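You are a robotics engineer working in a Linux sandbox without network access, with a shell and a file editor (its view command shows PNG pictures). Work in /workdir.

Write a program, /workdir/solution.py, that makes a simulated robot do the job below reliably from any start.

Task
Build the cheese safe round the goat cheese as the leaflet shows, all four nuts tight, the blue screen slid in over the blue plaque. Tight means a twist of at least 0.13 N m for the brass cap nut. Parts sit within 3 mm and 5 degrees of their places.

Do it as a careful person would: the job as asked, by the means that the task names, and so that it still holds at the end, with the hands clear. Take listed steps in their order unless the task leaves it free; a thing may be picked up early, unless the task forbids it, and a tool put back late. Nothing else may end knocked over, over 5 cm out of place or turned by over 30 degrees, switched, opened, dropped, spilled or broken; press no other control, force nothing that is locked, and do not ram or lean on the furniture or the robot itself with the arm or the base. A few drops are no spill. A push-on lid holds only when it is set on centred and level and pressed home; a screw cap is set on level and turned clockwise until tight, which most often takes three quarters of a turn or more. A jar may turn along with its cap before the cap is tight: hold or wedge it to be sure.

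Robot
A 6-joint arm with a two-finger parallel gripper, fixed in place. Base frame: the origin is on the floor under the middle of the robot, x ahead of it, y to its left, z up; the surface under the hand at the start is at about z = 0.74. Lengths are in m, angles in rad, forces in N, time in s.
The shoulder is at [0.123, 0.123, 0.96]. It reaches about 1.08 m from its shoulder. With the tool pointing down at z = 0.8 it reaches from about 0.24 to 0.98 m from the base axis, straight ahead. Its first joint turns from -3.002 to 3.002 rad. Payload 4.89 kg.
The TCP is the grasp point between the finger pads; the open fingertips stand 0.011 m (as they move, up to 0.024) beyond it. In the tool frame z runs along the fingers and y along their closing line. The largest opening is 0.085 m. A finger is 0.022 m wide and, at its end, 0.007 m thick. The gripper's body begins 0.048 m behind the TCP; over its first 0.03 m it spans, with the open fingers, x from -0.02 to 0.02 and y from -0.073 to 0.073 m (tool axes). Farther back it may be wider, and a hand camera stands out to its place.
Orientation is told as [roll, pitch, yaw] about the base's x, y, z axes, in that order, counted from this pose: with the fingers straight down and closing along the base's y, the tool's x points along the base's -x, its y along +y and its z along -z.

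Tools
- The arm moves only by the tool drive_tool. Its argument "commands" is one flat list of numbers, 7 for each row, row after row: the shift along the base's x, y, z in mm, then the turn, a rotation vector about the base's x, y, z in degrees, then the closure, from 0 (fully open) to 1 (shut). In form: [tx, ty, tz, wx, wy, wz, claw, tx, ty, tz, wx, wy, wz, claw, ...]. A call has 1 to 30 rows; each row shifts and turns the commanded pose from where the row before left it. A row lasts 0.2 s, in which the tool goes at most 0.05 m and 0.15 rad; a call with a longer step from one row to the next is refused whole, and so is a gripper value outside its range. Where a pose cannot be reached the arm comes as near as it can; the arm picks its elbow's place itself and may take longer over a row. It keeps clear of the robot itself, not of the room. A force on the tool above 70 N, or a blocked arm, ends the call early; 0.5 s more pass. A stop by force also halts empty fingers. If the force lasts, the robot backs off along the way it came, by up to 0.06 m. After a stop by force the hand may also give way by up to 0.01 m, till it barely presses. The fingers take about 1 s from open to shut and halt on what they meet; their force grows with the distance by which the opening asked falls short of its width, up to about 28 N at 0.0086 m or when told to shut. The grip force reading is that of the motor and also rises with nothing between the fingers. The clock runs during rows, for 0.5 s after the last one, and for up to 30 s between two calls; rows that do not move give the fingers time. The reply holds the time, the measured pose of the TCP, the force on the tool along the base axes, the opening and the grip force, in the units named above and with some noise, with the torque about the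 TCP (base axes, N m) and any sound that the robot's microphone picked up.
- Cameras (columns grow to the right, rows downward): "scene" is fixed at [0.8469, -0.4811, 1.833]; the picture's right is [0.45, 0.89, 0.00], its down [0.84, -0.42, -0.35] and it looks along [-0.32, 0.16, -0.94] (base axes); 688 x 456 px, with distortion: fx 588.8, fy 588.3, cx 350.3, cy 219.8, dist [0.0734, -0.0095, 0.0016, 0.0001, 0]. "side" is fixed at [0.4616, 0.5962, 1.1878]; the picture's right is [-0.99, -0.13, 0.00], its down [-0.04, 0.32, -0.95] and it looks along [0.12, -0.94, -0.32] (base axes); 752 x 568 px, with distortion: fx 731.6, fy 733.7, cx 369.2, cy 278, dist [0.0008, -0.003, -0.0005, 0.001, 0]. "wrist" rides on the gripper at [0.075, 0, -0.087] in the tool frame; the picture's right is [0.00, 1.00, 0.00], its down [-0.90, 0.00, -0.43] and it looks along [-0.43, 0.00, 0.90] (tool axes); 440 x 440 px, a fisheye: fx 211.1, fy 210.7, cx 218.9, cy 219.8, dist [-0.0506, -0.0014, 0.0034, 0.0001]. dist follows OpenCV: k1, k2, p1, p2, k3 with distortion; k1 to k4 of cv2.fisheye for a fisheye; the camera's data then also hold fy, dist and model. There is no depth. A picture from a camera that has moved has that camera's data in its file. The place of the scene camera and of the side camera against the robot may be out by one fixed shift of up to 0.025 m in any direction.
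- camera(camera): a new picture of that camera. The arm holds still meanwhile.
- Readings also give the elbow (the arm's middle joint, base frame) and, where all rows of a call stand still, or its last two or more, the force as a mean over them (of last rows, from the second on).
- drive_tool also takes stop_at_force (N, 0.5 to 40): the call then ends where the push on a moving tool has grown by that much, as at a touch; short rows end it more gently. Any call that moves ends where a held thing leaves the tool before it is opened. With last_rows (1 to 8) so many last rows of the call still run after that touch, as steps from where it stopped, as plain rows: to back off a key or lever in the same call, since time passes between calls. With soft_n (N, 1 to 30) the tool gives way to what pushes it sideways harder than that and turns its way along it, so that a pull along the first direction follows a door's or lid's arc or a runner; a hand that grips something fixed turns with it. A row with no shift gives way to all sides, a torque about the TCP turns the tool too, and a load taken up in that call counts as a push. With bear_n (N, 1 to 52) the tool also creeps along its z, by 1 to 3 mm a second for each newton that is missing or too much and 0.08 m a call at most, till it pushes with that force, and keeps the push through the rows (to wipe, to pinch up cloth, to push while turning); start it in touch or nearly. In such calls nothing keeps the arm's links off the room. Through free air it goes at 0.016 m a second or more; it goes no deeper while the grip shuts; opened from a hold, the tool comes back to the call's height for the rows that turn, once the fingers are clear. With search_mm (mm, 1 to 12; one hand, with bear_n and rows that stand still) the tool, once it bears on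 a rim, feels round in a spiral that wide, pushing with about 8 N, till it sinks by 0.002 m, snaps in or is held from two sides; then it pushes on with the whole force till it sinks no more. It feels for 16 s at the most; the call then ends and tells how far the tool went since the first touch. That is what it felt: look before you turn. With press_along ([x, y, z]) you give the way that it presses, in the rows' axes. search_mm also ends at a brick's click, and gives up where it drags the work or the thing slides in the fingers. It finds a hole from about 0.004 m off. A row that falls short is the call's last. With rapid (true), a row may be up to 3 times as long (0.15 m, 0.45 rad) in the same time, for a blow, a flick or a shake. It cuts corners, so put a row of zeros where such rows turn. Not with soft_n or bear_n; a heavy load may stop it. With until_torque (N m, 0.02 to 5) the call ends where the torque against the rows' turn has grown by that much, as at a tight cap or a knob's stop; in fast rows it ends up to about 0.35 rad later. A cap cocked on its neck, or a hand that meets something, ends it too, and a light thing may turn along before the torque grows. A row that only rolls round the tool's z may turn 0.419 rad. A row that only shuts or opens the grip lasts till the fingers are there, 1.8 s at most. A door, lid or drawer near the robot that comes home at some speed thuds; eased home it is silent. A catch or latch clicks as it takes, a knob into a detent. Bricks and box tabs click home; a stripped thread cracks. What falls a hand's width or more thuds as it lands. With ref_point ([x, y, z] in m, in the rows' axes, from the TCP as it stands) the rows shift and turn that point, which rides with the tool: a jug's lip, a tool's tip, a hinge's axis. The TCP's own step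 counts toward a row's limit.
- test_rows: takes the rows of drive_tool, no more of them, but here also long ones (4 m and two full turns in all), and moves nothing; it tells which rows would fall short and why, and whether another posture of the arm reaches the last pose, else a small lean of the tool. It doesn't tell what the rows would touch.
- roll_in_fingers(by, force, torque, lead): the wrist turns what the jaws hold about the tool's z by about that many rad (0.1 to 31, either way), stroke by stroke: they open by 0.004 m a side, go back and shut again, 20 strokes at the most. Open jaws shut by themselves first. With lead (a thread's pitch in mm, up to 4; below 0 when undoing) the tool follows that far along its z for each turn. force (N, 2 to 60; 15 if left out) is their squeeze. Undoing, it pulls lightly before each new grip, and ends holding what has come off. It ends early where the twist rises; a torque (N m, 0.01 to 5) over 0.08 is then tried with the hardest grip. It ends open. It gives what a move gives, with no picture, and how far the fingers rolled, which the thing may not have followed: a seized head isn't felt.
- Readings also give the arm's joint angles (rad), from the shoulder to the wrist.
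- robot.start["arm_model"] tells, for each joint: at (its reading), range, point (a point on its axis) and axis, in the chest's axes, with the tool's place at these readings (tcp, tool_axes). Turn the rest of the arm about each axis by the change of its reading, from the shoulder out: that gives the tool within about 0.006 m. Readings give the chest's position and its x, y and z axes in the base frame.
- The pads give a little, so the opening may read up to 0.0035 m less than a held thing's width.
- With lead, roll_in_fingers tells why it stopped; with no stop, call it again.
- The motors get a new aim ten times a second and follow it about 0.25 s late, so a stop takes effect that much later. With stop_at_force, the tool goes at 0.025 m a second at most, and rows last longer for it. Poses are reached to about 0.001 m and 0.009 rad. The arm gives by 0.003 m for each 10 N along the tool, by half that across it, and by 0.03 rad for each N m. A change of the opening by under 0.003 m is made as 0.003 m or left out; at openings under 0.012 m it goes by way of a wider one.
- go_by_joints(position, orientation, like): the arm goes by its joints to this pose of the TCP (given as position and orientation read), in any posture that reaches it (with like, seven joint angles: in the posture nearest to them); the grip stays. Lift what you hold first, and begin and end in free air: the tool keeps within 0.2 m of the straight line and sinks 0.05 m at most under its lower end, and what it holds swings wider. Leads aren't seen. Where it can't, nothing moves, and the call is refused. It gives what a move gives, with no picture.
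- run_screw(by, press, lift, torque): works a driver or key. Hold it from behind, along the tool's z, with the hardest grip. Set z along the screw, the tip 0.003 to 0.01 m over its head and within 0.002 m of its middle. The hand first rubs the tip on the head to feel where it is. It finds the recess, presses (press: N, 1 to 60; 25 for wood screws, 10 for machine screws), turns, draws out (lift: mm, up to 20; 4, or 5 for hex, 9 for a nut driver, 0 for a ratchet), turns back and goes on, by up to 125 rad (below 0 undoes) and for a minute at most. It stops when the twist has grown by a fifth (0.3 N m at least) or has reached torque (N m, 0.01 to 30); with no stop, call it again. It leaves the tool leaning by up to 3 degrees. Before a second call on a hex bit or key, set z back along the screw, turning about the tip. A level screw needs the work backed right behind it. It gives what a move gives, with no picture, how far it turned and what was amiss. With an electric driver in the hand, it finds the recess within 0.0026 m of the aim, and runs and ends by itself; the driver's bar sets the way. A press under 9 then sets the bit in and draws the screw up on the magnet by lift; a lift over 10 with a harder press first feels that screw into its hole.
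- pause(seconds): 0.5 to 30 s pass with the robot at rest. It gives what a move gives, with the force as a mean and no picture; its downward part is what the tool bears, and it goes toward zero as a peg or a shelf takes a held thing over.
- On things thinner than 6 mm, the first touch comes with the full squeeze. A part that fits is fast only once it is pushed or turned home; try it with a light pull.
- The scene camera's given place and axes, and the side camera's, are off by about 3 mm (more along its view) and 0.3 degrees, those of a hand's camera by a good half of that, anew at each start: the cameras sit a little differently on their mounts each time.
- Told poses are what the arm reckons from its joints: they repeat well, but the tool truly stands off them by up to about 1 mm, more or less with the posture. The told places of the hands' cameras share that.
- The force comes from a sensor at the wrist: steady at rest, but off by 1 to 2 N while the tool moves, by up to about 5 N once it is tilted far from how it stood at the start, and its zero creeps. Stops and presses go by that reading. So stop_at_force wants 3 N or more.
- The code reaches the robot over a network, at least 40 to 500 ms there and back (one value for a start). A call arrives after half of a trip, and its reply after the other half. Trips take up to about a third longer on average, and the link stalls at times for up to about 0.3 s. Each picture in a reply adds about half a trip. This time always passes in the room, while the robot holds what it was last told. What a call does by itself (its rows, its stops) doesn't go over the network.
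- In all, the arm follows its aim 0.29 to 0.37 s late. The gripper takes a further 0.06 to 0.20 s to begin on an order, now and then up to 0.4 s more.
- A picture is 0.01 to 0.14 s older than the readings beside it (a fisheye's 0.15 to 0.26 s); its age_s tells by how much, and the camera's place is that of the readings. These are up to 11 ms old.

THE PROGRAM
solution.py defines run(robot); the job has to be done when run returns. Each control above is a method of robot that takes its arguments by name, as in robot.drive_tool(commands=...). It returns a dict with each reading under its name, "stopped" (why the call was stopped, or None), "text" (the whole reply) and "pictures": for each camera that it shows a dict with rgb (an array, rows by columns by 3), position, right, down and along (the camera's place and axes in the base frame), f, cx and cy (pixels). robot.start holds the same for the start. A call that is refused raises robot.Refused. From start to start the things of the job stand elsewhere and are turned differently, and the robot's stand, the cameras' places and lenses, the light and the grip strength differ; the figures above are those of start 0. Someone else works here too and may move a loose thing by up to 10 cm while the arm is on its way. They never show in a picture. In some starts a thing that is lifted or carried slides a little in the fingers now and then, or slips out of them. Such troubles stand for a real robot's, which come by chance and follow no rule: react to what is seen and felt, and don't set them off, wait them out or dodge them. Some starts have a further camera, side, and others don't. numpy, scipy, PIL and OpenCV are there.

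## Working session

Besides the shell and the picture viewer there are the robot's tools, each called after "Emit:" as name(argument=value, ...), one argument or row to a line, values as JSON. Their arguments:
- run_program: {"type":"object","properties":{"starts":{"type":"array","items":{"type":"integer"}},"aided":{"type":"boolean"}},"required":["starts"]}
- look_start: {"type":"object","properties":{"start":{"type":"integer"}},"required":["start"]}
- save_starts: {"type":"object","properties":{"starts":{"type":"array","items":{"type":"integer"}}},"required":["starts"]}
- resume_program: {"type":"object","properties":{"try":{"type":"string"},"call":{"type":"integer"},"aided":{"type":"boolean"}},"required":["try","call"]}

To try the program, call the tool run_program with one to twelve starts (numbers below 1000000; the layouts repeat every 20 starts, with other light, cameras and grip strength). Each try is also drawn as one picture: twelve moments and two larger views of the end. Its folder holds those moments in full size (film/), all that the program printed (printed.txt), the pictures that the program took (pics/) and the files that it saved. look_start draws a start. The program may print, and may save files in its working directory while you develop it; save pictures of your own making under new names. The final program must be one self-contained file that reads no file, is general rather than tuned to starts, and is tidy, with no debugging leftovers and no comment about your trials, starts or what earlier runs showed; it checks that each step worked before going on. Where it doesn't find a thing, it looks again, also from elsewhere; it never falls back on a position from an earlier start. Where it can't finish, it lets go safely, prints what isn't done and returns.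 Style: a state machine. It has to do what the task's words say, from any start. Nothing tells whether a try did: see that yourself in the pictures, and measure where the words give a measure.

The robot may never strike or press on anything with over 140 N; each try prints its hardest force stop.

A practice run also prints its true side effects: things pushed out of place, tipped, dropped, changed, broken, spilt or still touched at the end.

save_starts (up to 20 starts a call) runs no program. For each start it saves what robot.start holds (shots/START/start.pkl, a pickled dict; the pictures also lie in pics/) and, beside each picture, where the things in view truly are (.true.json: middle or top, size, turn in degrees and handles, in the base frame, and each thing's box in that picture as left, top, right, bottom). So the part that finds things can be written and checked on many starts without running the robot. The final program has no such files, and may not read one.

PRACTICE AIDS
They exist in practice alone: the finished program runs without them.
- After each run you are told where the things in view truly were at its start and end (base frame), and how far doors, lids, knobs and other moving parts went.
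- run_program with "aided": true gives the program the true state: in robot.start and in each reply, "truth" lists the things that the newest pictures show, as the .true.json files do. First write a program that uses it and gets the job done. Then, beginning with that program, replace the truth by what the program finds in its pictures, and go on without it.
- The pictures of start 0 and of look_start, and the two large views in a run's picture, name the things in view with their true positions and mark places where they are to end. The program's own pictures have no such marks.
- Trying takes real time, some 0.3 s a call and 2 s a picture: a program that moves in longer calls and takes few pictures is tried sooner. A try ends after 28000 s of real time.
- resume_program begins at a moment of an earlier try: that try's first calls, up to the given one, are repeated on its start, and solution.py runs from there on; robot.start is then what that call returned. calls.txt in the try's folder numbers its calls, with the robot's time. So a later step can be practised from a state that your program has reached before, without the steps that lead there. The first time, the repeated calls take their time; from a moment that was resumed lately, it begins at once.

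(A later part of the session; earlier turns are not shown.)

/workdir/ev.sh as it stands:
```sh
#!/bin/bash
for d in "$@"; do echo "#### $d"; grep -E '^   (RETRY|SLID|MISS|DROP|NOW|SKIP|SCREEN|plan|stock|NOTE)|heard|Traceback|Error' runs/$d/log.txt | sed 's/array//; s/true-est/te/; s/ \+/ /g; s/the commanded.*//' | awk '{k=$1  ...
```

View /workdir/runs/031_start102/film.png

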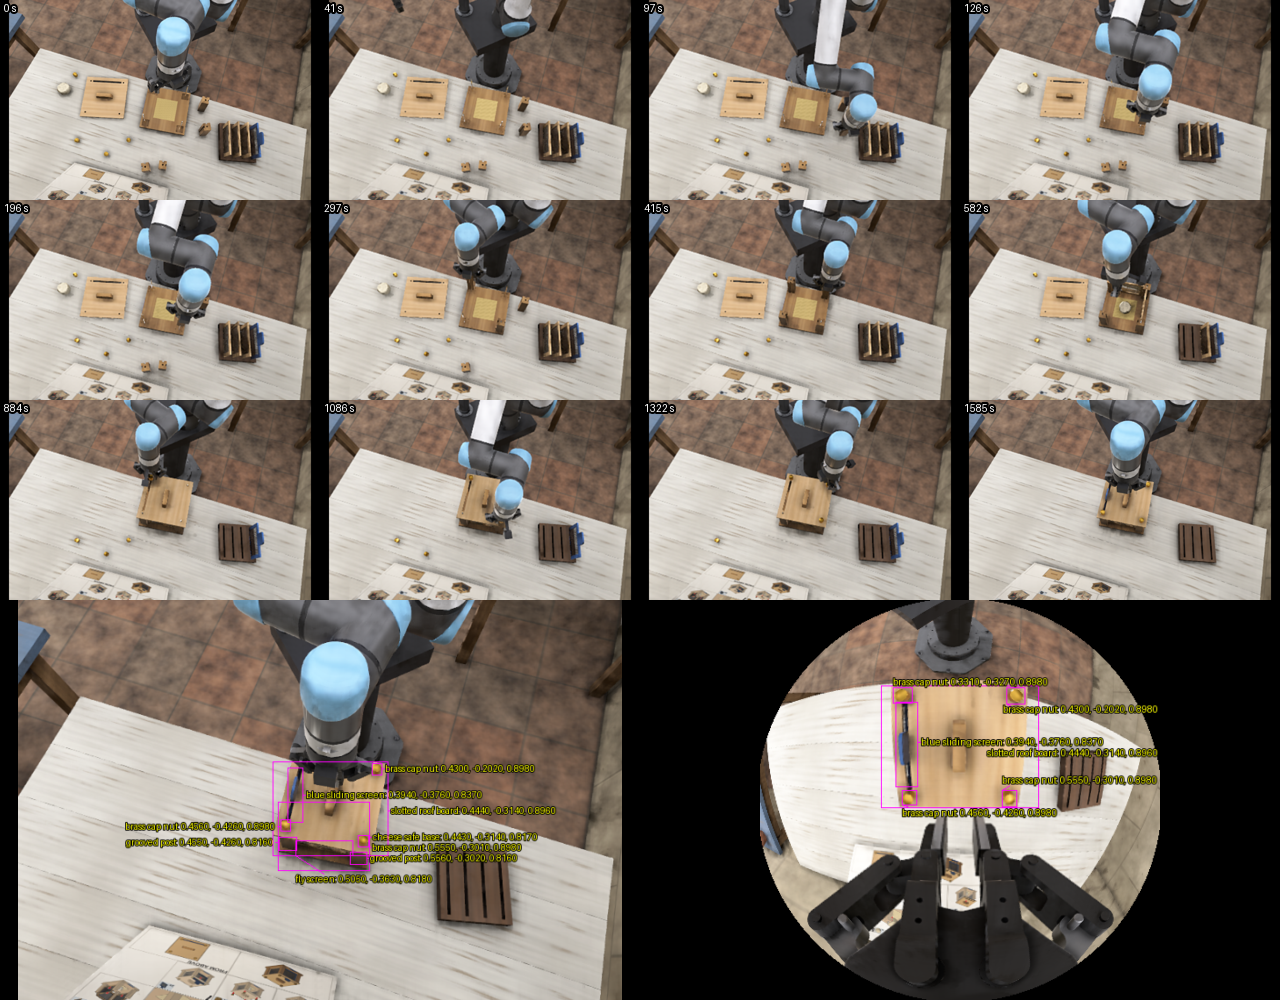

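Emit:
run_program(
  starts=[16,18,19,100,1047,1019,1036,106,107,108,109,110],
  aided=true,
)

```text
start 16: the program ran to its end; ended at 1500 s after 413 calls; force stops 0; side effects: none; picture: runs/032_start16/film.png
truly, at the start (base frame, m): cheese safe base middle [0.457, -0.332, 0.817], turned -136.0 degrees; grooved post middle [0.659, -0.267, 0.802], turned -26.0 degrees; grooved post middle [0.677, 0.022, 0.802], turned 173.0 degrees; grooved post middle [0.282, -0.254, 0.802], turned -71.0 degrees; grooved post middle [0.644, -0.372, 0.802], turned 20.0 degrees; fly screen middle [0.724, -0.11, 0.805], turned -68.0 degrees; fly screen middle [0.759, -0.096, 0.805], turned -68.0 degrees; fly screen middle [0.794, -0.082, 0.805], turned -68.0 degrees; blue sliding screen middle [0.829, -0.067, 0.824], turned -68.0 degrees; slotted roof board middle [0.212, -0.448, 0.758], turned -127.0 degrees; dry goat cheese middle [0.109, -0.602, 0.756], turned 58.0 degrees; brass cap nut middle [0.389, -0.591, 0.751], turned -72.0 degrees; brass cap nut middle [0.589, -0.398, 0.751], turned -59.0 degrees; brass cap nut middle [0.58, -0.464, 0.751], turned 25.0 degrees; brass cap nut middle [0.509, -0.512, 0.751], turned 100.0 degrees; leaflet middle [0.637, -0.627, 0.873], turned -143.0 degrees
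truly, at the end (base frame, m): cheese safe base middle [0.456, -0.33, 0.817], turned -136.0 degrees; grooved post middle [0.343, -0.328, 0.816], turned -47.0 degrees; grooved post middle [0.569, -0.332, 0.816], turned 134.0 degrees; grooved post middle [0.459, -0.217, 0.816], turned -136.0 degrees; grooved post middle [0.453, -0.443, 0.816], turned 44.0 degrees; fly screen middle [0.514, -0.275, 0.818], turned -46.0 degrees; fly screen middle [0.398, -0.385, 0.818], turned -46.0 degrees; fly screen middle [0.511, -0.387, 0.818], turned -137.0 degrees; blue sliding screen middle [0.401, -0.273, 0.837], turned -136.0 degrees; slotted roof board middle [0.456, -0.33, 0.896], turned -137.0 degrees; dry goat cheese middle [0.457, -0.331, 0.774], turned 102.0 degrees; brass cap nut middle [0.343, -0.327, 0.898], turned -29.0 degrees; brass cap nut middle [0.454, -0.443, 0.898], turned 61.0 degrees; brass cap nut middle [0.569, -0.332, 0.898], turned 142.0 degrees; brass cap nut middle [0.459, -0.217, 0.898], turned -65.0 degrees; leaflet middle [0.637, -0.627, 0.873], turned -143.0 degrees
fly screen: it has to be gripped anew
nut: stopped in row 7: the held thing left the tool; the commanded pose is now the measured one
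nut: it has to be gripped anew
The cheese safe is built.

start 18: the program ran to its end; ended at 1557 s after 462 calls; force stops 0; side effects: none; picture: runs/032_start18/film.png
truly, at the start (base frame, m): cheese safe base middle [0.398, -0.386, 0.817], turned -136.0 degrees; grooved post middle [0.441, -0.178, 0.802], turned -117.0 degrees; grooved post middle [0.645, -0.466, 0.802], turned 76.0 degrees; grooved post middle [0.267, -0.312, 0.802], turned 118.0 degrees; grooved post middle [0.583, -0.419, 0.802], turned 73.0 degrees; fly screen middle [0.689, -0.288, 0.805], turned -11.0 degrees; fly screen middle [0.696, -0.25, 0.805], turned -11.0 degrees; fly screen middle [0.703, -0.213, 0.805], turned -11.0 degrees; blue sliding screen middle [0.71, -0.176, 0.824], turned -11.0 degrees; slotted roof board middle [0.202, -0.54, 0.758], turned -135.0 degrees; dry goat cheese middle [0.378, -0.673, 0.756], turned -63.0 degrees; brass cap nut middle [0.47, -0.25, 0.751], turned 157.0 degrees; brass cap nut middle [0.17, -0.749, 0.751], turned 131.0 degrees; brass cap nut middle [0.147, -0.667, 0.751], turned 43.0 degrees; brass cap nut middle [0.593, -0.486, 0.751], turned -129.0 degrees
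truly, at the end (base frame, m): cheese safe base middle [0.399, -0.384, 0.817], turned -136.0 degrees; grooved post middle [0.401, -0.271, 0.816], turned -136.0 degrees; grooved post middle [0.511, -0.386, 0.816], turned 134.0 degrees; grooved post middle [0.286, -0.381, 0.816], turned -46.0 degrees; grooved post middle [0.396, -0.497, 0.816], turned 44.0 degrees; fly screen middle [0.456, -0.329, 0.818], turned -46.0 degrees; fly screen middle [0.341, -0.439, 0.818], turned -46.0 degrees; fly screen middle [0.637, -0.353, 0.759], turned -13.0 degrees; blue sliding screen middle [0.343, -0.326, 0.837], turned -136.0 degrees; slotted roof board middle [0.398, -0.384, 0.896], turned -136.0 degrees; dry goat cheese middle [0.399, -0.385, 0.774], turned -50.0 degrees; brass cap nut middle [0.401, -0.271, 0.898], turned -151.0 degrees; brass cap nut middle [0.397, -0.497, 0.898], turned 127.0 degrees; brass cap nut middle [0.286, -0.382, 0.898], turned 1.0 degrees; brass cap nut middle [0.512, -0.386, 0.898], turned -104.0 degrees
fly screen: it has to be gripped anew
fly screen: stopped in row 6: the held thing left the tool; the commanded pose is now the measured one
fly screen: it is not where it was
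fly screen: none is seen
fly screen: it is not where it was
nut: it has moved
The cheese safe is built.

start 19: the program ran to its end; ended at 1546 s after 487 calls; force stops 0; side effects: none; picture: runs/032_start19/film.png
truly, at the start (base frame, m): cheese safe base middle [0.525, -0.395, 0.817], turned -27.0 degrees; grooved post middle [0.736, -0.36, 0.802], turned 19.0 degrees; grooved post middle [0.399, -0.273, 0.802], turned 163.0 degrees; grooved post middle [0.588, -0.142, 0.802], turned -49.0 degrees; grooved post middle [0.636, -0.177, 0.802], turned 7.0 degrees; fly screen middle [0.783, -0.204, 0.805], turned -26.0 degrees; fly screen middle [0.8, -0.17, 0.805], turned -26.0 degrees; fly screen middle [0.816, -0.136, 0.805], turned -26.0 degrees; blue sliding screen middle [0.833, -0.102, 0.824], turned -26.0 degrees; slotted roof board middle [0.267, -0.499, 0.758], turned 135.0 degrees; dry goat cheese middle [0.182, -0.647, 0.756], turned 148.0 degrees; brass cap nut middle [0.275, -0.72, 0.751], turned 108.0 degrees; brass cap nut middle [0.467, -0.569, 0.751], turned -54.0 degrees; brass cap nut middle [0.252, -0.777, 0.751], turned 94.0 degrees; brass cap nut middle [0.389, -0.645, 0.751], turned -177.0 degrees; screen holder middle [0.808, -0.153, 0.756], turned -116.0 degrees
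truly, at the end (base frame, m): cheese safe base middle [0.522, -0.392, 0.817], turned -27.0 degrees; grooved post middle [0.486, -0.285, 0.816], turned -116.0 degrees; grooved post middle [0.63, -0.357, 0.816], turned 153.0 degrees; grooved post middle [0.414, -0.428, 0.816], turned -27.0 degrees; grooved post middle [0.557, -0.5, 0.816], turned 63.0 degrees; fly screen middle [0.557, -0.321, 0.818], turned -27.0 degrees; fly screen middle [0.45, -0.357, 0.818], turned -117.0 degrees; fly screen middle [0.593, -0.429, 0.818], turned -117.0 degrees; blue sliding screen middle [0.833, -0.102, 0.824], turned -26.0 degrees; slotted roof board middle [0.522, -0.392, 0.896], turned -27.0 degrees; dry goat cheese middle [0.522, -0.392, 0.774], turned -164.0 degrees; brass cap nut middle [0.629, -0.357, 0.898], turned 146.0 degrees; brass cap nut middle [0.414, -0.428, 0.898], turned -172.0 degrees; brass cap nut middle [0.486, -0.285, 0.898], turned 163.0 degrees; brass cap nut middle [0.557, -0.5, 0.898], turned 178.0 degrees
post: it has slid in the fingers
fly screen: it has to be gripped anew
nut: stopped in row 7: the held thing left the tool; the commanded pose is now the measured one
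nut: it is not where it was
nut: it is not as it seemed
nut: it is not as it seemed
nut: it is not as it seemed
nut: it has to be gripped anew
blue screen: it is not where it was
blue screen: none is seen
The cheese safe is built.

start 100: the program ran to its end; ended at 1691 s after 439 calls; force stops 0; side effects: none; picture: runs/032_start100/film.png
truly, at the start (base frame, m): cheese safe base middle [0.534, -0.334, 0.817], turned -126.0 degrees; grooved post middle [0.751, -0.394, 0.802], turned 8.0 degrees; grooved post middle [0.63, -0.18, 0.802], turned -70.0 degrees; grooved post middle [0.849, -0.318, 0.802], turned -121.0 degrees; grooved post middle [0.698, -0.185, 0.802], turned 131.0 degrees; fly screen middle [0.765, -0.085, 0.805], turned -33.0 degrees; fly screen middle [0.785, -0.053, 0.805], turned -33.0 degrees; fly screen middle [0.806, -0.021, 0.805], turned -33.0 degrees; blue sliding screen middle [0.827, 0.011, 0.824], turned -33.0 degrees; slotted roof board middle [0.38, -0.537, 0.758], turned -136.0 degrees; dry goat cheese middle [0.417, -0.797, 0.756], turned 143.0 degrees; brass cap nut middle [0.264, -0.693, 0.751], turned -140.0 degrees; brass cap nut middle [0.719, -0.459, 0.751], turned 135.0 degrees; brass cap nut middle [0.179, -0.54, 0.751], turned 160.0 degrees; brass cap nut middle [0.604, -0.558, 0.751], turned -9.0 degrees
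truly, at the end (base frame, m): cheese safe base middle [0.533, -0.331, 0.817], turned -127.0 degrees; grooved post middle [0.55, -0.443, 0.816], turned 53.0 degrees; grooved post middle [0.518, -0.219, 0.816], turned -127.0 degrees; grooved post middle [0.422, -0.347, 0.816], turned -37.0 degrees; grooved post middle [0.646, -0.315, 0.816], turned 143.0 degrees; fly screen middle [0.581, -0.266, 0.818], turned -37.0 degrees; fly screen middle [0.486, -0.394, 0.818], turned -37.0 degrees; fly screen middle [0.598, -0.378, 0.818], turned -127.0 degrees; blue sliding screen middle [0.47, -0.283, 0.837], turned -127.0 degrees; slotted roof board middle [0.534, -0.331, 0.896], turned -127.0 degrees; dry goat cheese middle [0.533, -0.329, 0.774], turned 166.0 degrees; brass cap nut middle [0.517, -0.219, 0.898], turned -87.0 degrees; brass cap nut middle [0.421, -0.347, 0.898], turned 78.0 degrees; brass cap nut middle [0.645, -0.315, 0.898], turned -163.0 degrees; brass cap nut middle [0.549, -0.443, 0.898], turned -51.0 degrees
fly screen: it has to be gripped anew
roof: stopped in row 6: the held thing left the tool; the commanded pose is now the measured one
The cheese safe is built.

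start 1047: the program ran to its end; ended at 1784 s after 529 calls; force stops 0; side effects: none; picture: runs/032_start1047/film.png
truly, at the start (base frame, m): cheese safe base middle [0.492, -0.486, 0.817], turned -133.0 degrees; grooved post middle [0.791, -0.463, 0.802], turned 154.0 degrees; grooved post middle [0.608, -0.3, 0.802], turned -72.0 degrees; grooved post middle [0.618, -0.621, 0.802], turned 125.0 degrees; grooved post middle [0.662, -0.376, 0.802], turned 70.0 degrees; fly screen middle [0.706, -0.211, 0.805], turned -66.0 degrees; fly screen middle [0.74, -0.196, 0.805], turned -66.0 degrees; fly screen middle [0.775, -0.18, 0.805], turned -66.0 degrees; blue sliding screen middle [0.81, -0.165, 0.824], turned -66.0 degrees; slotted roof board middle [0.287, -0.676, 0.758], turned -141.0 degrees; dry goat cheese middle [0.157, -0.831, 0.756], turned 121.0 degrees; brass cap nut middle [0.644, -0.58, 0.751], turned -121.0 degrees; brass cap nut middle [0.57, -0.657, 0.751], turned 98.0 degrees; brass cap nut middle [0.398, -0.786, 0.751], turned 44.0 degrees; brass cap nut middle [0.503, -0.714, 0.751], turned 31.0 degrees
truly, at the end (base frame, m): cheese safe base middle [0.491, -0.483, 0.817], turned -134.0 degrees; grooved post middle [0.489, -0.369, 0.816], turned -134.0 degrees; grooved post middle [0.378, -0.485, 0.816], turned -44.0 degrees; grooved post middle [0.605, -0.481, 0.816], turned 136.0 degrees; grooved post middle [0.493, -0.596, 0.816], turned 46.0 degrees; fly screen middle [0.548, -0.427, 0.818], turned -44.0 degrees; fly screen middle [0.436, -0.54, 0.818], turned -44.0 degrees; fly screen middle [0.549, -0.538, 0.818], turned -134.0 degrees; blue sliding screen middle [0.434, -0.428, 0.837], turned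 -134.0 degrees; slotted roof board middle [0.492, -0.483, 0.896], turned -134.0 degrees; dry goat cheese middle [0.491, -0.483, 0.774], turned 150.0 degrees; brass cap nut middle [0.378, -0.485, 0.898], turned -15.0 degrees; brass cap nut middle [0.489, -0.37, 0.898], turned -153.0 degrees; brass cap nut middle [0.605, -0.481, 0.898], turned 106.0 degrees; brass cap nut middle [0.494, -0.596, 0.898], turned 4.0 degrees; leaflet middle [0.73, -0.745, 0.873], turned -129.0 degrees
fly screen: it has to be gripped anew
nut: stopped in row 14: the held thing left the tool; the commanded pose is now the measured one
nut: it has to be gripped anew
nut: it is not as it seemed
nut: it has to be gripped anew
nut: stopped in row 7: the held thing left the tool; the commanded pose is now the measured one
nut: it is not where it was
nut: it has to be gripped anew
nut: it has moved
nut: it is not as it seemed
nut: it has to be gripped anew
nut: it is not as it seemed
nut: it is not as it seemed
nut: it has to be gripped anew
blue screen: it is not where it was
The cheese safe is built.

start 1019: the program ran to its end; ended at 1584 s after 395 calls; force stops 0; side effects: none; picture: runs/032_start1019/film.png
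truly, at the start (base frame, m): cheese safe base middle [0.525, -0.395, 0.817], turned -27.0 degrees; grooved post middle [0.736, -0.36, 0.802], turned 19.0 degrees; grooved post middle [0.399, -0.273, 0.802], turned 163.0 degrees; grooved post middle [0.588, -0.142, 0.802], turned -49.0 degrees; grooved post middle [0.636, -0.177, 0.802], turned 7.0 degrees; fly screen middle [0.783, -0.204, 0.805], turned -26.0 degrees; fly screen middle [0.8, -0.17, 0.805], turned -26.0 degrees; fly screen middle [0.816, -0.136, 0.805], turned -26.0 degrees; blue sliding screen middle [0.833, -0.101, 0.824], turned -26.0 degrees; slotted roof board middle [0.267, -0.499, 0.758], turned 135.0 degrees; dry goat cheese middle [0.183, -0.647, 0.756], turned 148.0 degrees; brass cap nut middle [0.275, -0.72, 0.751], turned 108.0 degrees; brass cap nut middle [0.467, -0.569, 0.751], turned -54.0 degrees; brass cap nut middle [0.252, -0.777, 0.751], turned 94.0 degrees; brass cap nut middle [0.389, -0.645, 0.751], turned -177.0 degrees
truly, at the end (base frame, m): cheese safe base middle [0.522, -0.393, 0.817], turned -28.0 degrees; grooved post middle [0.555, -0.502, 0.816], turned 62.0 degrees; grooved post middle [0.63, -0.361, 0.816], turned 151.0 degrees; grooved post middle [0.49, -0.286, 0.816], turned -118.0 degrees; grooved post middle [0.414, -0.426, 0.816], turned -28.0 degrees; fly screen middle [0.56, -0.324, 0.818], turned -28.0 degrees; fly screen middle [0.451, -0.356, 0.818], turned -119.0 degrees; fly screen middle [0.593, -0.431, 0.818], turned -118.0 degrees; blue sliding screen middle [0.484, -0.464, 0.837], turned -28.0 degrees; slotted roof board middle [0.521, -0.393, 0.896], turned -29.0 degrees; dry goat cheese middle [0.522, -0.394, 0.774], turned -165.0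 degrees; brass cap nut middle [0.63, -0.361, 0.898], turned 124.0 degrees; brass cap nut middle [0.414, -0.426, 0.898], turned -147.0 degrees; brass cap nut middle [0.49, -0.285, 0.898], turned 124.0 degrees; brass cap nut middle [0.554, -0.502, 0.898], turned 179.0 degrees; leaflet middle [0.641, -0.642, 0.873], turned -136.0 degrees
fly screen: it has to be gripped anew
The cheese safe is built.

start 1036: the program ran to its end; ended at 1618 s after 416 calls; force stops 0; side effects: none; picture: runs/032_start1036/film.png
truly, at the start (base frame, m): cheese safe base middle [0.457, -0.332, 0.817], turned -136.0 degrees; grooved post middle [0.659, -0.267, 0.802], turned -26.0 degrees; grooved post middle [0.677, 0.022, 0.802], turned 173.0 degrees; grooved post middle [0.282, -0.254, 0.802], turned -71.0 degrees; grooved post middle [0.644, -0.372, 0.802], turned 20.0 degrees; fly screen middle [0.724, -0.11, 0.805], turned -68.0 degrees; fly screen middle [0.759, -0.096, 0.805], turned -68.0 degrees; fly screen middle [0.794, -0.082, 0.805], turned -68.0 degrees; blue sliding screen middle [0.829, -0.067, 0.824], turned -68.0 degrees; slotted roof board middle [0.212, -0.448, 0.758], turned -127.0 degrees; dry goat cheese middle [0.109, -0.602, 0.756], turned 58.0 degrees; brass cap nut middle [0.389, -0.591, 0.751], turned -72.0 degrees; brass cap nut middle [0.589, -0.398, 0.751], turned -59.0 degrees; brass cap nut middle [0.58, -0.464, 0.751], turned 25.0 degrees; brass cap nut middle [0.509, -0.512, 0.751], turned 100.0 degrees; screen holder middle [0.776, -0.089, 0.756], turned -158.0 degrees
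truly, at the end (base frame, m): cheese safe base middle [0.455, -0.325, 0.817], turned -136.0 degrees; grooved post middle [0.342, -0.324, 0.816], turned -46.0 degrees; grooved post middle [0.568, -0.328, 0.816], turned 134.0 degrees; grooved post middle [0.456, -0.212, 0.816], turned -136.0 degrees; grooved post middle [0.453, -0.439, 0.816], turned 44.0 degrees; fly screen middle [0.512, -0.27, 0.818], turned -46.0 degrees; fly screen middle [0.397, -0.382, 0.818], turned -46.0 degrees; fly screen middle [0.51, -0.383, 0.818], turned -136.0 degrees; blue sliding screen middle [0.399, -0.268, 0.837], turned -136.0 degrees; slotted roof board middle [0.455, -0.325, 0.896], turned -136.0 degrees; dry goat cheese middle [0.454, -0.326, 0.774], turned 102.0 degrees; brass cap nut middle [0.342, -0.323, 0.898], turned -78.0 degrees; brass cap nut middle [0.568, -0.327, 0.898], turned 87.0 degrees; brass cap nut middle [0.457, -0.212, 0.898], turned 69.0 degrees; brass cap nut middle [0.453, -0.438, 0.898], turned -80.0 degrees; leaflet middle [0.637, -0.627, 0.873], turned -143.0 degrees
fly screen: it has to be gripped anew
The cheese safe is built.

start 106: the program ran to its end; ended at 1387 s after 411 calls; force stops 0; side effects: none; picture: runs/032_start106/film.png
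truly, at the start (base frame, m): cheese safe base middle [0.337, -0.4, 0.817], turned -62.0 degrees; grooved post middle [0.402, -0.224, 0.802], turned 26.0 degrees; grooved post middle [0.644, -0.332, 0.802], turned -149.0 degrees; grooved post middle [0.492, -0.303, 0.802], turned 73.0 degrees; grooved post middle [0.617, -0.403, 0.802], turned -124.0 degrees; fly screen middle [0.568, -0.238, 0.805], turned -46.0 degrees; fly screen middle [0.595, -0.212, 0.805], turned -46.0 degrees; fly screen middle [0.622, -0.185, 0.805], turned -46.0 degrees; blue sliding screen middle [0.65, -0.159, 0.824], turned -46.0 degrees; slotted roof board middle [0.173, -0.625, 0.758], turned 137.0 degrees; dry goat cheese middle [0.288, -0.896, 0.756], turned 160.0 degrees; brass cap nut middle [0.472, -0.615, 0.751], turned -65.0 degrees; brass cap nut middle [0.565, -0.482, 0.751], turned 140.0 degrees; brass cap nut middle [0.364, -0.678, 0.751], turned 145.0 degrees; brass cap nut middle [0.042, -0.733, 0.751], turned -27.0 degrees
truly, at the end (base frame, m): cheese safe base middle [0.334, -0.393, 0.817], turned -64.0 degrees; grooved post middle [0.298, -0.5, 0.816], turned 26.0 degrees; grooved post middle [0.441, -0.429, 0.816], turned 116.0 degrees; grooved post middle [0.228, -0.357, 0.816], turned -64.0 degrees; grooved post middle [0.371, -0.285, 0.816], turned -154.0 degrees; fly screen middle [0.406, -0.357, 0.818], turned -64.0 degrees; fly screen middle [0.299, -0.321, 0.818], turned -154.0 degrees; fly screen middle [0.37, -0.464, 0.818], turned -153.0 degrees; blue sliding screen middle [0.262, -0.428, 0.837], turned -64.0 degrees; slotted roof board middle [0.334, -0.393, 0.896], turned -64.0 degrees; dry goat cheese middle [0.335, -0.395, 0.774], turned 172.0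 degrees; brass cap nut middle [0.298, -0.5, 0.898], turned -91.0 degrees; brass cap nut middle [0.371, -0.286, 0.898], turned 103.0 degrees; brass cap nut middle [0.227, -0.357, 0.898], turned 95.0 degrees; brass cap nut middle [0.442, -0.429, 0.898], turned -12.0 degrees
fly screen: it has to be gripped anew
The cheese safe is built.

start 107: the program ran to its end; ended at 1456 s after 388 calls; force stops 0; side effects: none; picture: runs/032_start107/film.png
truly, at the start (base frame, m): cheese safe base middle [0.492, -0.486, 0.817], turned -133.0 degrees; grooved post middle [0.791, -0.462, 0.802], turned 154.0 degrees; grooved post middle [0.608, -0.3, 0.802], turned -72.0 degrees; grooved post middle [0.618, -0.62, 0.802], turned 125.0 degrees; grooved post middle [0.662, -0.376, 0.802], turned 70.0 degrees; fly screen middle [0.706, -0.211, 0.805], turned -66.0 degrees; fly screen middle [0.74, -0.196, 0.805], turned -66.0 degrees; fly screen middle [0.775, -0.18, 0.805], turned -66.0 degrees; blue sliding screen middle [0.81, -0.165, 0.824], turned -66.0 degrees; slotted roof board middle [0.287, -0.676, 0.758], turned -141.0 degrees; dry goat cheese middle [0.158, -0.831, 0.756], turned 121.0 degrees; brass cap nut middle [0.644, -0.58, 0.751], turned -121.0 degrees; brass cap nut middle [0.57, -0.657, 0.751], turned 98.0 degrees; brass cap nut middle [0.398, -0.785, 0.751], turned 44.0 degrees; brass cap nut middle [0.503, -0.714, 0.751], turned 31.0 degrees
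truly, at the end (base frame, m): cheese safe base middle [0.489, -0.484, 0.817], turned -135.0 degrees; grooved post middle [0.603, -0.483, 0.816], turned 135.0 degrees; grooved post middle [0.376, -0.484, 0.816], turned -45.0 degrees; grooved post middle [0.489, -0.371, 0.816], turned -135.0 degrees; grooved post middle [0.489, -0.597, 0.816], turned 45.0 degrees; fly screen middle [0.545, -0.427, 0.818], turned -45.0 degrees; fly screen middle [0.432, -0.541, 0.818], turned -45.0 degrees; fly screen middle [0.546, -0.539, 0.818], turned 45.0 degrees; blue sliding screen middle [0.433, -0.427, 0.837], turned -135.0 degrees; slotted roof board middle [0.49, -0.484, 0.896], turned -135.0 degrees; dry goat cheese middle [0.489, -0.484, 0.774], turned 151.0 degrees; brass cap nut middle [0.376, -0.485, 0.898], turned -23.0 degrees; brass cap nut middle [0.49, -0.597, 0.898], turned -145.0 degrees; brass cap nut middle [0.603, -0.483, 0.898], turned 38.0 degrees; brass cap nut middle [0.489, -0.371, 0.898], turned -4.0 degrees; leaflet middle [0.73, -0.744, 0.873], turned -129.0 degrees
fly screen: it has to be gripped anew
The cheese safe is built.

start 108: the program ran to its end; ended at 1551 s after 450 calls; force stops 0; side effects: none; picture: runs/032_start108/film.png
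truly, at the start (base frame, m): cheese safe base middle [0.432, 0.106, 0.817], turned -97.0 degrees; grooved post middle [0.362, -0.064, 0.802], turned 83.0 degrees; grooved post middle [0.612, 0.184, 0.802], turned 40.0 degrees; grooved post middle [0.641, 0.039, 0.802], turned -51.0 degrees; grooved post middle [0.456, 0.493, 0.802], turned -129.0 degrees; fly screen middle [0.547, 0.301, 0.805], turned -11.0 degrees; fly screen middle [0.554, 0.338, 0.805], turned -11.0 degrees; fly screen middle [0.561, 0.376, 0.805], turned -11.0 degrees; blue sliding screen middle [0.568, 0.413, 0.824], turned -11.0 degrees; slotted roof board middle [0.424, -0.264, 0.758], turned -84.0 degrees; dry goat cheese middle [0.382, -0.47, 0.756], turned 46.0 degrees; brass cap nut middle [0.643, -0.443, 0.751], turned -124.0 degrees; brass cap nut middle [0.508, -0.071, 0.751], turned -10.0 degrees; brass cap nut middle [0.563, -0.258, 0.751], turned 91.0 degrees; brass cap nut middle [0.608, -0.282, 0.751], turned 149.0 degrees; leaflet middle [0.834, -0.045, 0.873], turned -95.0 degrees
truly, at the end (base frame, m): cheese safe base middle [0.431, 0.107, 0.817], turned -98.0 degrees; grooved post middle [0.341, 0.039, 0.816], turned -7.0 degrees; grooved post middle [0.5, 0.018, 0.816], turned 83.0 degrees; grooved post middle [0.362, 0.197, 0.816], turned -97.0 degrees; grooved post middle [0.521, 0.176, 0.816], turned 172.0 degrees; fly screen middle [0.42, 0.029, 0.818], turned -8.0 degrees; fly screen middle [0.442, 0.187, 0.818], turned -8.0 degrees; fly screen middle [0.51, 0.097, 0.818], turned -98.0 degrees; blue sliding screen middle [0.351, 0.118, 0.837], turned 82.0 degrees; slotted roof board middle [0.432, 0.107, 0.896], turned -98.0 degrees; brass cap nut middle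 [0.5, 0.018, 0.898], turned -118.0 degrees; brass cap nut middle [0.341, 0.039, 0.898], turned 176.0 degrees; brass cap nut middle [0.521, 0.176, 0.898], turned 143.0 degrees; brass cap nut middle [0.362, 0.197, 0.898], turned -168.0 degrees; screen holder middle [0.558, 0.357, 0.756], turned -101.0 degrees
post: it has to be gripped anew
cheese: stopped in row 14: the held thing left the tool; the commanded pose is now the measured one
cheese: it is not as it seemed
cheese: it is not home
fly screen: stopped in row 5: the held thing left the tool; the commanded pose is now the measured one
fly screen: it has to be gripped anew
The cheese safe is built.

start 109: the program ran to its end; ended at 1567 s after 417 calls; force stops 0; side effects: none; picture: runs/032_start109/film.png
truly, at the start (base frame, m): cheese safe base middle [0.511, -0.375, 0.817], turned -147.0 degrees; grooved post middle [0.615, -0.5, 0.802], turned 15.0 degrees; grooved post middle [0.873, -0.243, 0.802], turned 149.0 degrees; grooved post middle [0.791, -0.326, 0.802], turned 5.0 degrees; grooved post middle [0.577, -0.156, 0.802], turned -151.0 degrees; fly screen middle [0.724, -0.115, 0.805], turned -23.0 degrees; fly screen middle [0.738, -0.08, 0.805], turned -23.0 degrees; fly screen middle [0.753, -0.045, 0.805], turned -23.0 degrees; blue sliding screen middle [0.768, -0.01, 0.824], turned -23.0 degrees; slotted roof board middle [0.326, -0.553, 0.758], turned -130.0 degrees; dry goat cheese middle [0.079, -0.676, 0.756], turned 75.0 degrees; brass cap nut middle [0.668, -0.473, 0.751], turned -103.0 degrees; brass cap nut middle [0.294, -0.752, 0.751], turned -170.0 degrees; brass cap nut middle [0.465, -0.734, 0.751], turned 98.0 degrees; brass cap nut middle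 [0.154, -0.609, 0.751], turned -30.0 degrees; screen holder middle [0.746, -0.063, 0.756], turned -113.0 degrees
truly, at the end (base frame, m): cheese safe base middle [0.512, -0.373, 0.817], turned -147.0 degrees; grooved post middle [0.488, -0.484, 0.816], turned 33.0 degrees; grooved post middle [0.622, -0.397, 0.816], turned 123.0 degrees; grooved post middle [0.401, -0.349, 0.816], turned -57.0 degrees; grooved post middle [0.536, -0.262, 0.816], turned -148.0 degrees; fly screen middle [0.445, -0.417, 0.818], turned -57.0 degrees; fly screen middle [0.579, -0.33, 0.818], turned -57.0 degrees; fly screen middle [0.555, -0.44, 0.818], turned 33.0 degrees; blue sliding screen middle [0.469, -0.305, 0.837], turned 33.0 degrees; slotted roof board middle [0.512, -0.374, 0.896], turned -147.0 degrees; dry goat cheese middle [0.511, -0.372, 0.774], turned 122.0 degrees; brass cap nut middle [0.622, -0.397, 0.898], turned -142.0 degrees; brass cap nut middle [0.488, -0.484, 0.898], turned -164.0 degrees; brass cap nut middle [0.401, -0.349, 0.898], turned 105.0 degrees; brass cap nut middle [0.536, -0.262, 0.898], turned 4.0 degrees; leaflet middle [0.781, -0.612, 0.873], turned -145.0 degrees
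fly screen: it has to be gripped anew
nut: stopped in row 9: the held thing left the tool; the commanded pose is now the measured one
nut: it has to be gripped anew
nut: it is not as it seemed
nut: it has to be gripped anew
The cheese safe is built.

start 110: the program ran to its end; ended at 1431 s after 396 calls; force stops 0; side effects: none; picture: runs/032_start110/film.png
truly, at the start (base frame, m): cheese safe base middle [0.423, 0.179, 0.817], turned 83.0 degrees; grooved post middle [0.423, 0.476, 0.802], turned 125.0 degrees; grooved post middle [0.519, 0.417, 0.802], turned -81.0 degrees; grooved post middle [0.606, 0.142, 0.802], turned 151.0 degrees; grooved post middle [0.352, 0.381, 0.802], turned -3.0 degrees; fly screen middle [0.601, 0.481, 0.805], turned -6.0 degrees; fly screen middle [0.605, 0.518, 0.805], turned -6.0 degrees; fly screen middle [0.609, 0.556, 0.805], turned -6.0 degrees; blue sliding screen middle [0.613, 0.594, 0.824], turned -6.0 degrees; slotted roof board middle [0.417, -0.07, 0.758], turned -82.0 degrees; dry goat cheese middle [0.39, -0.323, 0.756], turned -139.0 degrees; brass cap nut middle [0.621, 0.016, 0.751], turned 42.0 degrees; brass cap nut middle [0.747, -0.217, 0.751], turned -132.0 degrees; brass cap nut middle [0.549, -0.311, 0.751], turned 30.0 degrees; brass cap nut middle [0.578, 0.082, 0.751], turned -39.0 degrees; leaflet middle [0.817, 0.072, 0.873], turned -101.0 degrees
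truly, at the end (base frame, m): cheese safe base middle [0.423, 0.179, 0.817], turned 82.0 degrees; grooved post middle [0.49, 0.088, 0.816], turned 82.0 degrees; grooved post middle [0.515, 0.246, 0.816], turned 172.0 degrees; grooved post middle [0.356, 0.27, 0.816], turned -98.0 degrees; grooved post middle [0.332, 0.111, 0.816], turned -8.0 degrees; fly screen middle [0.411, 0.099, 0.818], turned -8.0 degrees; fly screen middle [0.436, 0.258, 0.818], turned -9.0 degrees; fly screen middle [0.345, 0.19, 0.818], turned -99.0 degrees; blue sliding screen middle [0.502, 0.167, 0.837], turned 81.0 degrees; slotted roof board middle [0.424, 0.179, 0.896], turned 81.0 degrees; dry goat cheese middle [0.423, 0.179, 0.774], turned -72.0 degrees; brass cap nut middle [0.356, 0.27, 0.898], turned 62.0 degrees; brass cap nut middle [0.514, 0.246, 0.898], turned -134.0 degrees; brass cap nut middle [0.333, 0.111, 0.898], turned 41.0 degrees; brass cap nut middle [0.491, 0.088, 0.898], turned 169.0 degrees
fly screen: it has to be gripped anew
The cheese safe is built.
```

```bash
cd /workdir && W=190 ./ev.sh 032_start18 032_start19 032_start1047 032_start108 032_start100 032_start109 032_start16
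```

```text
#### 032_start18
 stock [4, 1, 3, 1, 4, 1] True
 SCREEN OFF #203 [ 0.91 -0.2 5.8 ] 0
 SCREEN OFF #206 [-0.07 0.09 6.1 ] 0
 plan fly screen hold x -44 lean 0 None
 RETRY fly screen LIFT -> PARK #225 it has to be gripped anew
 RETRY fly screen ALIGN -> RECOVER #235 stopped in row 6: the held thing left the tool; 
 DROP fly screen from [ 691.8 -270.07 188.52] origin [ 692.45 -269.32] base [ 398.36 -386.21] t 4.5
 NOW [([0.637, -0.353, 0.759], 106)]
 RETRY fly screen LOCATE -> SURVEY #242 it is not where it was
 stock [0, 0, 0, 1, 4, 1] True
 RETRY fly screen CHOOSE -> SURVEY #264 none is seen
 stock [0, 0, 1, 1, 4, 1] True
 RETRY fly screen LOCATE -> SURVEY #288 it is not where it was
 stock [0, 0, 0, 1, 4, 1] True
 RETRY fly screen CHOOSE -> SURVEY #310 none is seen
 SKIP fly screen
 RETRY nut APPROACH -> LOCATE #335 it has moved
#### 032_start19
 stock [4, 1, 3, 1, 4, 1] True
 SLID post LIFT #95 (-0.1 0.2 11.2 | -1 0 0) False te (([ 0.41, -0.39, -0.22]), 0)
 RETRY post LIFT -> PARK #95 it has slid in the fingers
 SLID post ALIGN #139 (-0.0 -0.0 3.7 | -0 0 -0) True te (([ 1.15, 0.2 , -0.29]), 1)
 plan fly screen hold x -46 lean -12 None
 RETRY fly screen LIFT -> PARK #231 it has to be gripped anew
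 SCREEN OFF #242 [ 0.34 -0.18 4.63] 0
 SCREEN OFF #245 [0.54 0.43 3.71] 0
 #343 drive 26 z 957.5 F [-0.1, 0.2, 0.3] w 0.0 18.2 heard: thud | stopped in row 7: the held thing left the tool; 
 RETRY nut ALIGN -> RECOVER #343 stopped in row 7: the held thing left the tool; 
 DROP nut from [ 251.5 -777.61 190.12] origin [ 251.54 -777.76] base [ 525.09 -394.31] t 4.1
 NOW [([0.278, -0.634, 0.749], 90)]
 RETRY nut LOCATE -> SURVEY #350 it is not where it was
 stock [0, 0, 0, 0, 2, 1] True
 RETRY nut APPROACH -> APPROACH #360 it is not as it seemed
 plan nut hold x -18 lean -45 None
 RETRY nut APPROACH -> APPROACH #363 it is not as it seemed
 RETRY nut APPROACH -> APPROACH #366 it is not as it seemed
 plan nut hold x -18 lean -45 None
 NOTE lying te [0.32 0.18 0.27] 90 170.0 -99
 RETRY nut LIFT -> PARK #373 it has to be gripped anew
 RETRY blue screen LOCATE -> SURVEY #440 it is not where it was
 stock [0, 0, 0, 0, 0, 0] True
 RETRY blue screen CHOOSE -> SURVEY #463 none is seen
 stock [0, 0, 0, 0, 0, 0] True
 RETRY blue screen CHOOSE -> SURVEY #486 none is seen
 SKIP blue screen
#### 032_start1047
 stock [4, 1, 3, 1, 4, 1] True
 SCREEN OFF #162 [-0.94 -0.58 5.8 ] 0
 SCREEN OFF #165 [-0.31 -0.52 5.4 ] 0
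 plan fly screen hold x -44 lean 0 None
 RETRY fly screen LIFT -> PARK #206 it has to be gripped anew
 SLID roof ALIGN #240 (-0.1 -0.1 4.6 | 0 -1 -0) True te (([ 0.44, -0.38, 1.31]), 0)
 #334 drive 20 z 963.5 F [-0.3, -0.1, -0.5] w 0.0 18.0 heard: thud | stopped in row 14: the held thing left the tool; 
 RETRY nut ALIGN -> RECOVER #334 stopped in row 14: the held thing left the tool; 
 DROP nut from [ 532.35 -629.46 196.72] origin [ 398.17 -786.3 ] base [ 491.49 -483.44] t 6.4
 NOW [([0.624, -0.629, 0.749], 90), ([0.493, -0.597, 0.898], 0)]
 plan nut hold x -19 lean -90 None
 NOTE lying te [-0.43 0.14 0.22] 90 -12.0 -102
 RETRY nut LIFT -> PARK #348 it has to be gripped anew
 plan nut hold x -19 lean -90 None
 RETRY nut APPROACH -> APPROACH #358 it is not as it seemed
 plan nut hold x -18 lean -45 None
 NOTE lying te [-0.24 -0.19 0.22] 90 -90.0 178
 RETRY nut LIFT -> PARK #366 it has to be gripped anew
 #368 drive 11 z 883.3 F [-1.6, 0.4, 1.2] w 0.0 17.7 heard: thud | stopped in row 7: the held thing left the tool; 
 RETRY nut PARK -> RECOVER #368 stopped in row 7: the held thing left the tool; 
 DROP nut from [ 391.85 -662.92 117.47] origin [ 422.74 -664.1 ] base [ 491.68 -483.04] t 12.0
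 NOW [([0.551, -0.681, 0.749], 90)]
 RETRY nut LOCATE -> SURVEY #375 it is not where it was
 stock [0, 0, 0, 0, 1, 1] True
 plan nut hold x -19 lean 90 None
 NOTE lying te [0.13 0.96 0.22] 90 152.0 62
 RETRY nut LIFT -> PARK #406 it has to be gripped anew
 plan nut hold x -18 lean -45 None
 RETRY nut APPROACH -> LOCATE #416 it has moved
 RETRY nut APPROACH -> APPROACH #420 it is not as it seemed
 plan nut hold x -19 lean -90 None
 NOTE lying te [-0.47 0.76 0.22] 90 79.0 -10
 RETRY nut LIFT -> PARK #427 it has to be gripped anew
 RETRY nut APPROACH -> APPROACH #437 it is not as it seemed
 plan nut hold x -19 lean -90 None
 RETRY nut APPROACH -> APPROACH #440 it is not as it seemed
 plan nut hold x -18 lean -45 None
 NOTE lying te [0.17 0.43 0.22] 90 -15.0 -103
 RETRY nut LIFT -> PARK #448 it has to be gripped anew
 RETRY blue screen LOCATE -> SURVEY #480 it is not where it was
 stock [0, 0, 0, 0, 0, 1] True
 SCREEN OFF #515 [-0.5 -0.15 6.91] 0
 SCREEN OFF #518 [-0.32 0.22 7.78] 0
#### 032_start108
 stock [4, 1, 3, 1, 4, 1] True
 plan post hold x 0 lean 0 None
 RETRY post LIFT -> PARK #103 it has to be gripped anew
 #149 drive 28 z 969.8 F [0.8, 0.0, -0.3] w 49.6 0.0 heard: thud | stopped in row 14: the held thing left the tool; 
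 RETRY cheese ALIGN -> RECOVER #149 stopped in row 14: the held thing left the tool; 
 DROP cheese from [ 486.23 -291.26 203.37] origin [ 382.47 -470.26] base [432.05 106.95] t 6.3
 NOW []
 RETRY cheese APPROACH -> APPROACH #158 it is not as it seemed
 MISS cheese LIFT #165 (0.0 0.0 0.0 | 0 0 0) True te (([ 9.2 , 0.6 , -10.54]), 1)
 MISS cheese ALIGN #167 (0.0 0.0 0.0 | 0 0 0) True te (([10.92, -0.18, -6.58]), 3)
 MISS cheese ALIGN #172 (0.0 0.0 0.0 | 0 0 0) True te (([10.24, 0.53, -6.88]), 3)
 RETRY cheese VERIFY -> LOCATE #177 it is not home
 SCREEN OFF #205 [-0.2 0.33 22.47] 0
 RETRY fly screen ALIGN -> RECOVER #206 stopped in row 5: the held thing left the tool; 
 DROP fly screen from [548.21 300.44 144.89] origin [547.1 300.43] base [431.78 106.85] t 4.5
 NOW [([0.548, 0.301, 0.805], 0), ([0.554, 0.338, 0.805], 0)]
 plan fly screen hold x -44 lean 0 None
 RETRY fly screen LIFT -> PARK #268 it has to be gripped anew
 SCREEN OFF #279 [ 1.03 -0.15 3.48] 0
 SCREEN OFF #282 [ 1.18 -0.23 3.75] 0
 SCREEN OFF #285 [ 1.22 -0.18 3.47] 0
 SCREEN OFF #289 [ 1.23 -0.36 3.49] 0
#### 032_start100
 stock [4, 1, 3, 1, 4, 1] True
 MISS post INSERT #152 (-0.0 -0.0 0.0 | -0 1 -0) True te (([ 0.79, 0.66, -2.68]), 1)
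 plan fly screen hold x -44 lean 0 None
 RETRY fly screen LIFT -> PARK #242 it has to be gripped anew
 RETRY roof ALIGN -> RECOVER #275 stopped in row 6: the held thing left the tool; 
 DROP roof from [ 379.38 -535.54 169.79] origin [ 379.64 -535.75] base [ 530.77 -333.53] t 6.1
 NOW [([0.38, -0.535, 0.758], 0)]
 SLID roof LIFT #289 (-0.3 -0.0 -2.2 | 0 -1 -1) True te (([-0.26, 0.72, 0.04]), 0)
#### 032_start109
 stock [4, 1, 3, 1, 4, 1] True
 plan fly screen hold x -44 lean 0 None
 RETRY fly screen LIFT -> PARK #200 it has to be gripped anew
 #306 drive 30 z 965.3 F [-0.7, -0.2, 0.9] w 0.0 21.4 heard: thud | stopped in row 9: the held thing left the tool; 
 RETRY nut ALIGN -> RECOVER #306 stopped in row 9: the held thing left the tool; 
 DROP nut from [ 665.83 -471.34 197.61] origin [ 667.51 -473.79] base [ 512.04 -374.2 ] t 5.6
 NOW [([0.674, -0.364, 0.749], 90)]
 plan nut hold x -19 lean 44 None
 NOTE lying te [ 0.76 0.24 -0.66] 90 9.0 -80
 RETRY nut LIFT -> PARK #320 it has to be gripped anew
 RETRY nut APPROACH -> APPROACH #330 it is not as it seemed
 plan nut hold x -18 lean -45 None
 NOTE lying te [-0.73 0.32 -0.66] 90 30.0 -59
 RETRY nut LIFT -> PARK #337 it has to be gripped anew
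#### 032_start16
 stock [4, 1, 3, 1, 4, 1] True
 MISS post LIFT #29 (-0.0 -0.1 -0.1 | 1 0 -0) True te (([ 1.19, 0.03, -2.79]), 0)
 MISS post ALIGN #31 (0.0 0.1 -0.0 | 1 0 -0) True te (([ 1.25, -0.06, -2.78]), 0)
 MISS post ALIGN #56 (-0.0 0.0 0.0 | -1 1 0) True te (([ 0.77, 0.69, -2.82]), 0)
 MISS post LIFT #98 (-0.0 -0.1 0.0 | 1 1 -0) True te (([ 0.41, -0.5 , -2.56]), 0)
 MISS post ALIGN #100 (-0.0 -0.0 0.0 | 1 0 -0) True te (([ 0.53, 0.07, -2.52]), 1)
 MISS post ALIGN #103 (-0.0 -0.0 0.0 | 0 0 -0) True te (([ 0.73, -0.06, -2.75]), 0)
 SCREEN OFF #141 [-0.32 -0.13 -3.22] 0
 SCREEN OFF #143 [-0.39 -0.05 -2.61] 0
 SCREEN OFF #146 [-0.71 0.56 -3.2 ] 0
 SCREEN OFF #166 [ 0.89 0.36 -2.91] 0
 plan fly screen hold x -44 lean 0 None
 SCREEN OFF #187 [-1.24 0.55 -3.11] 0
 RETRY fly screen LIFT -> PARK #187 it has to be gripped anew
 SCREEN OFF #201 [ 0.18 -0.58 -2.73] 0
 plan nut hold x -7 lean -24 2
 MISS nut ALIGN #245 (0.0 0.0 0.0 | 0 0 0) True te (([ 0. , 0.39, -2.72]), 0)
 MISS nut ALIGN #274 (0.0 0.0 0.0 | 0 0 0) True te (([-0.46, 0.07, -2.77]), 0)
 RETRY nut LIFT -> RECOVER #321 stopped in row 7: the held thing left the tool; 
 DROP nut from [ 389.01 -590.96 32.52] origin [ 388.81 -591.06] base [ 456.75 -329.9 ] t 2.2
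 NOW [([0.369, -0.607, 0.749], 90)]
 plan nut hold x -18 lean -45 None
 NOTE lying te [-1.12 -0.91 2.12] 90 -55.0 -146
 MISS nut LIFT #335 (0.0 0.0 -0.0 | 0 0 0) True te (([ 0.23, 0.03, -2.5 ]), 90)
 RETRY nut LIFT -> PARK #335 it has to be gripped anew
 SCREEN OFF #377 [ 0.18 -0.02 -2.98] 0
 SCREEN OFF #380 [ 0.76 -0.31 -2.72] 0
 SCREEN OFF #384 [ 0.12 -0.23 -2.92] 0
 SCREEN OFF #402 [-0.01 -0.32 -3. ] 0
```

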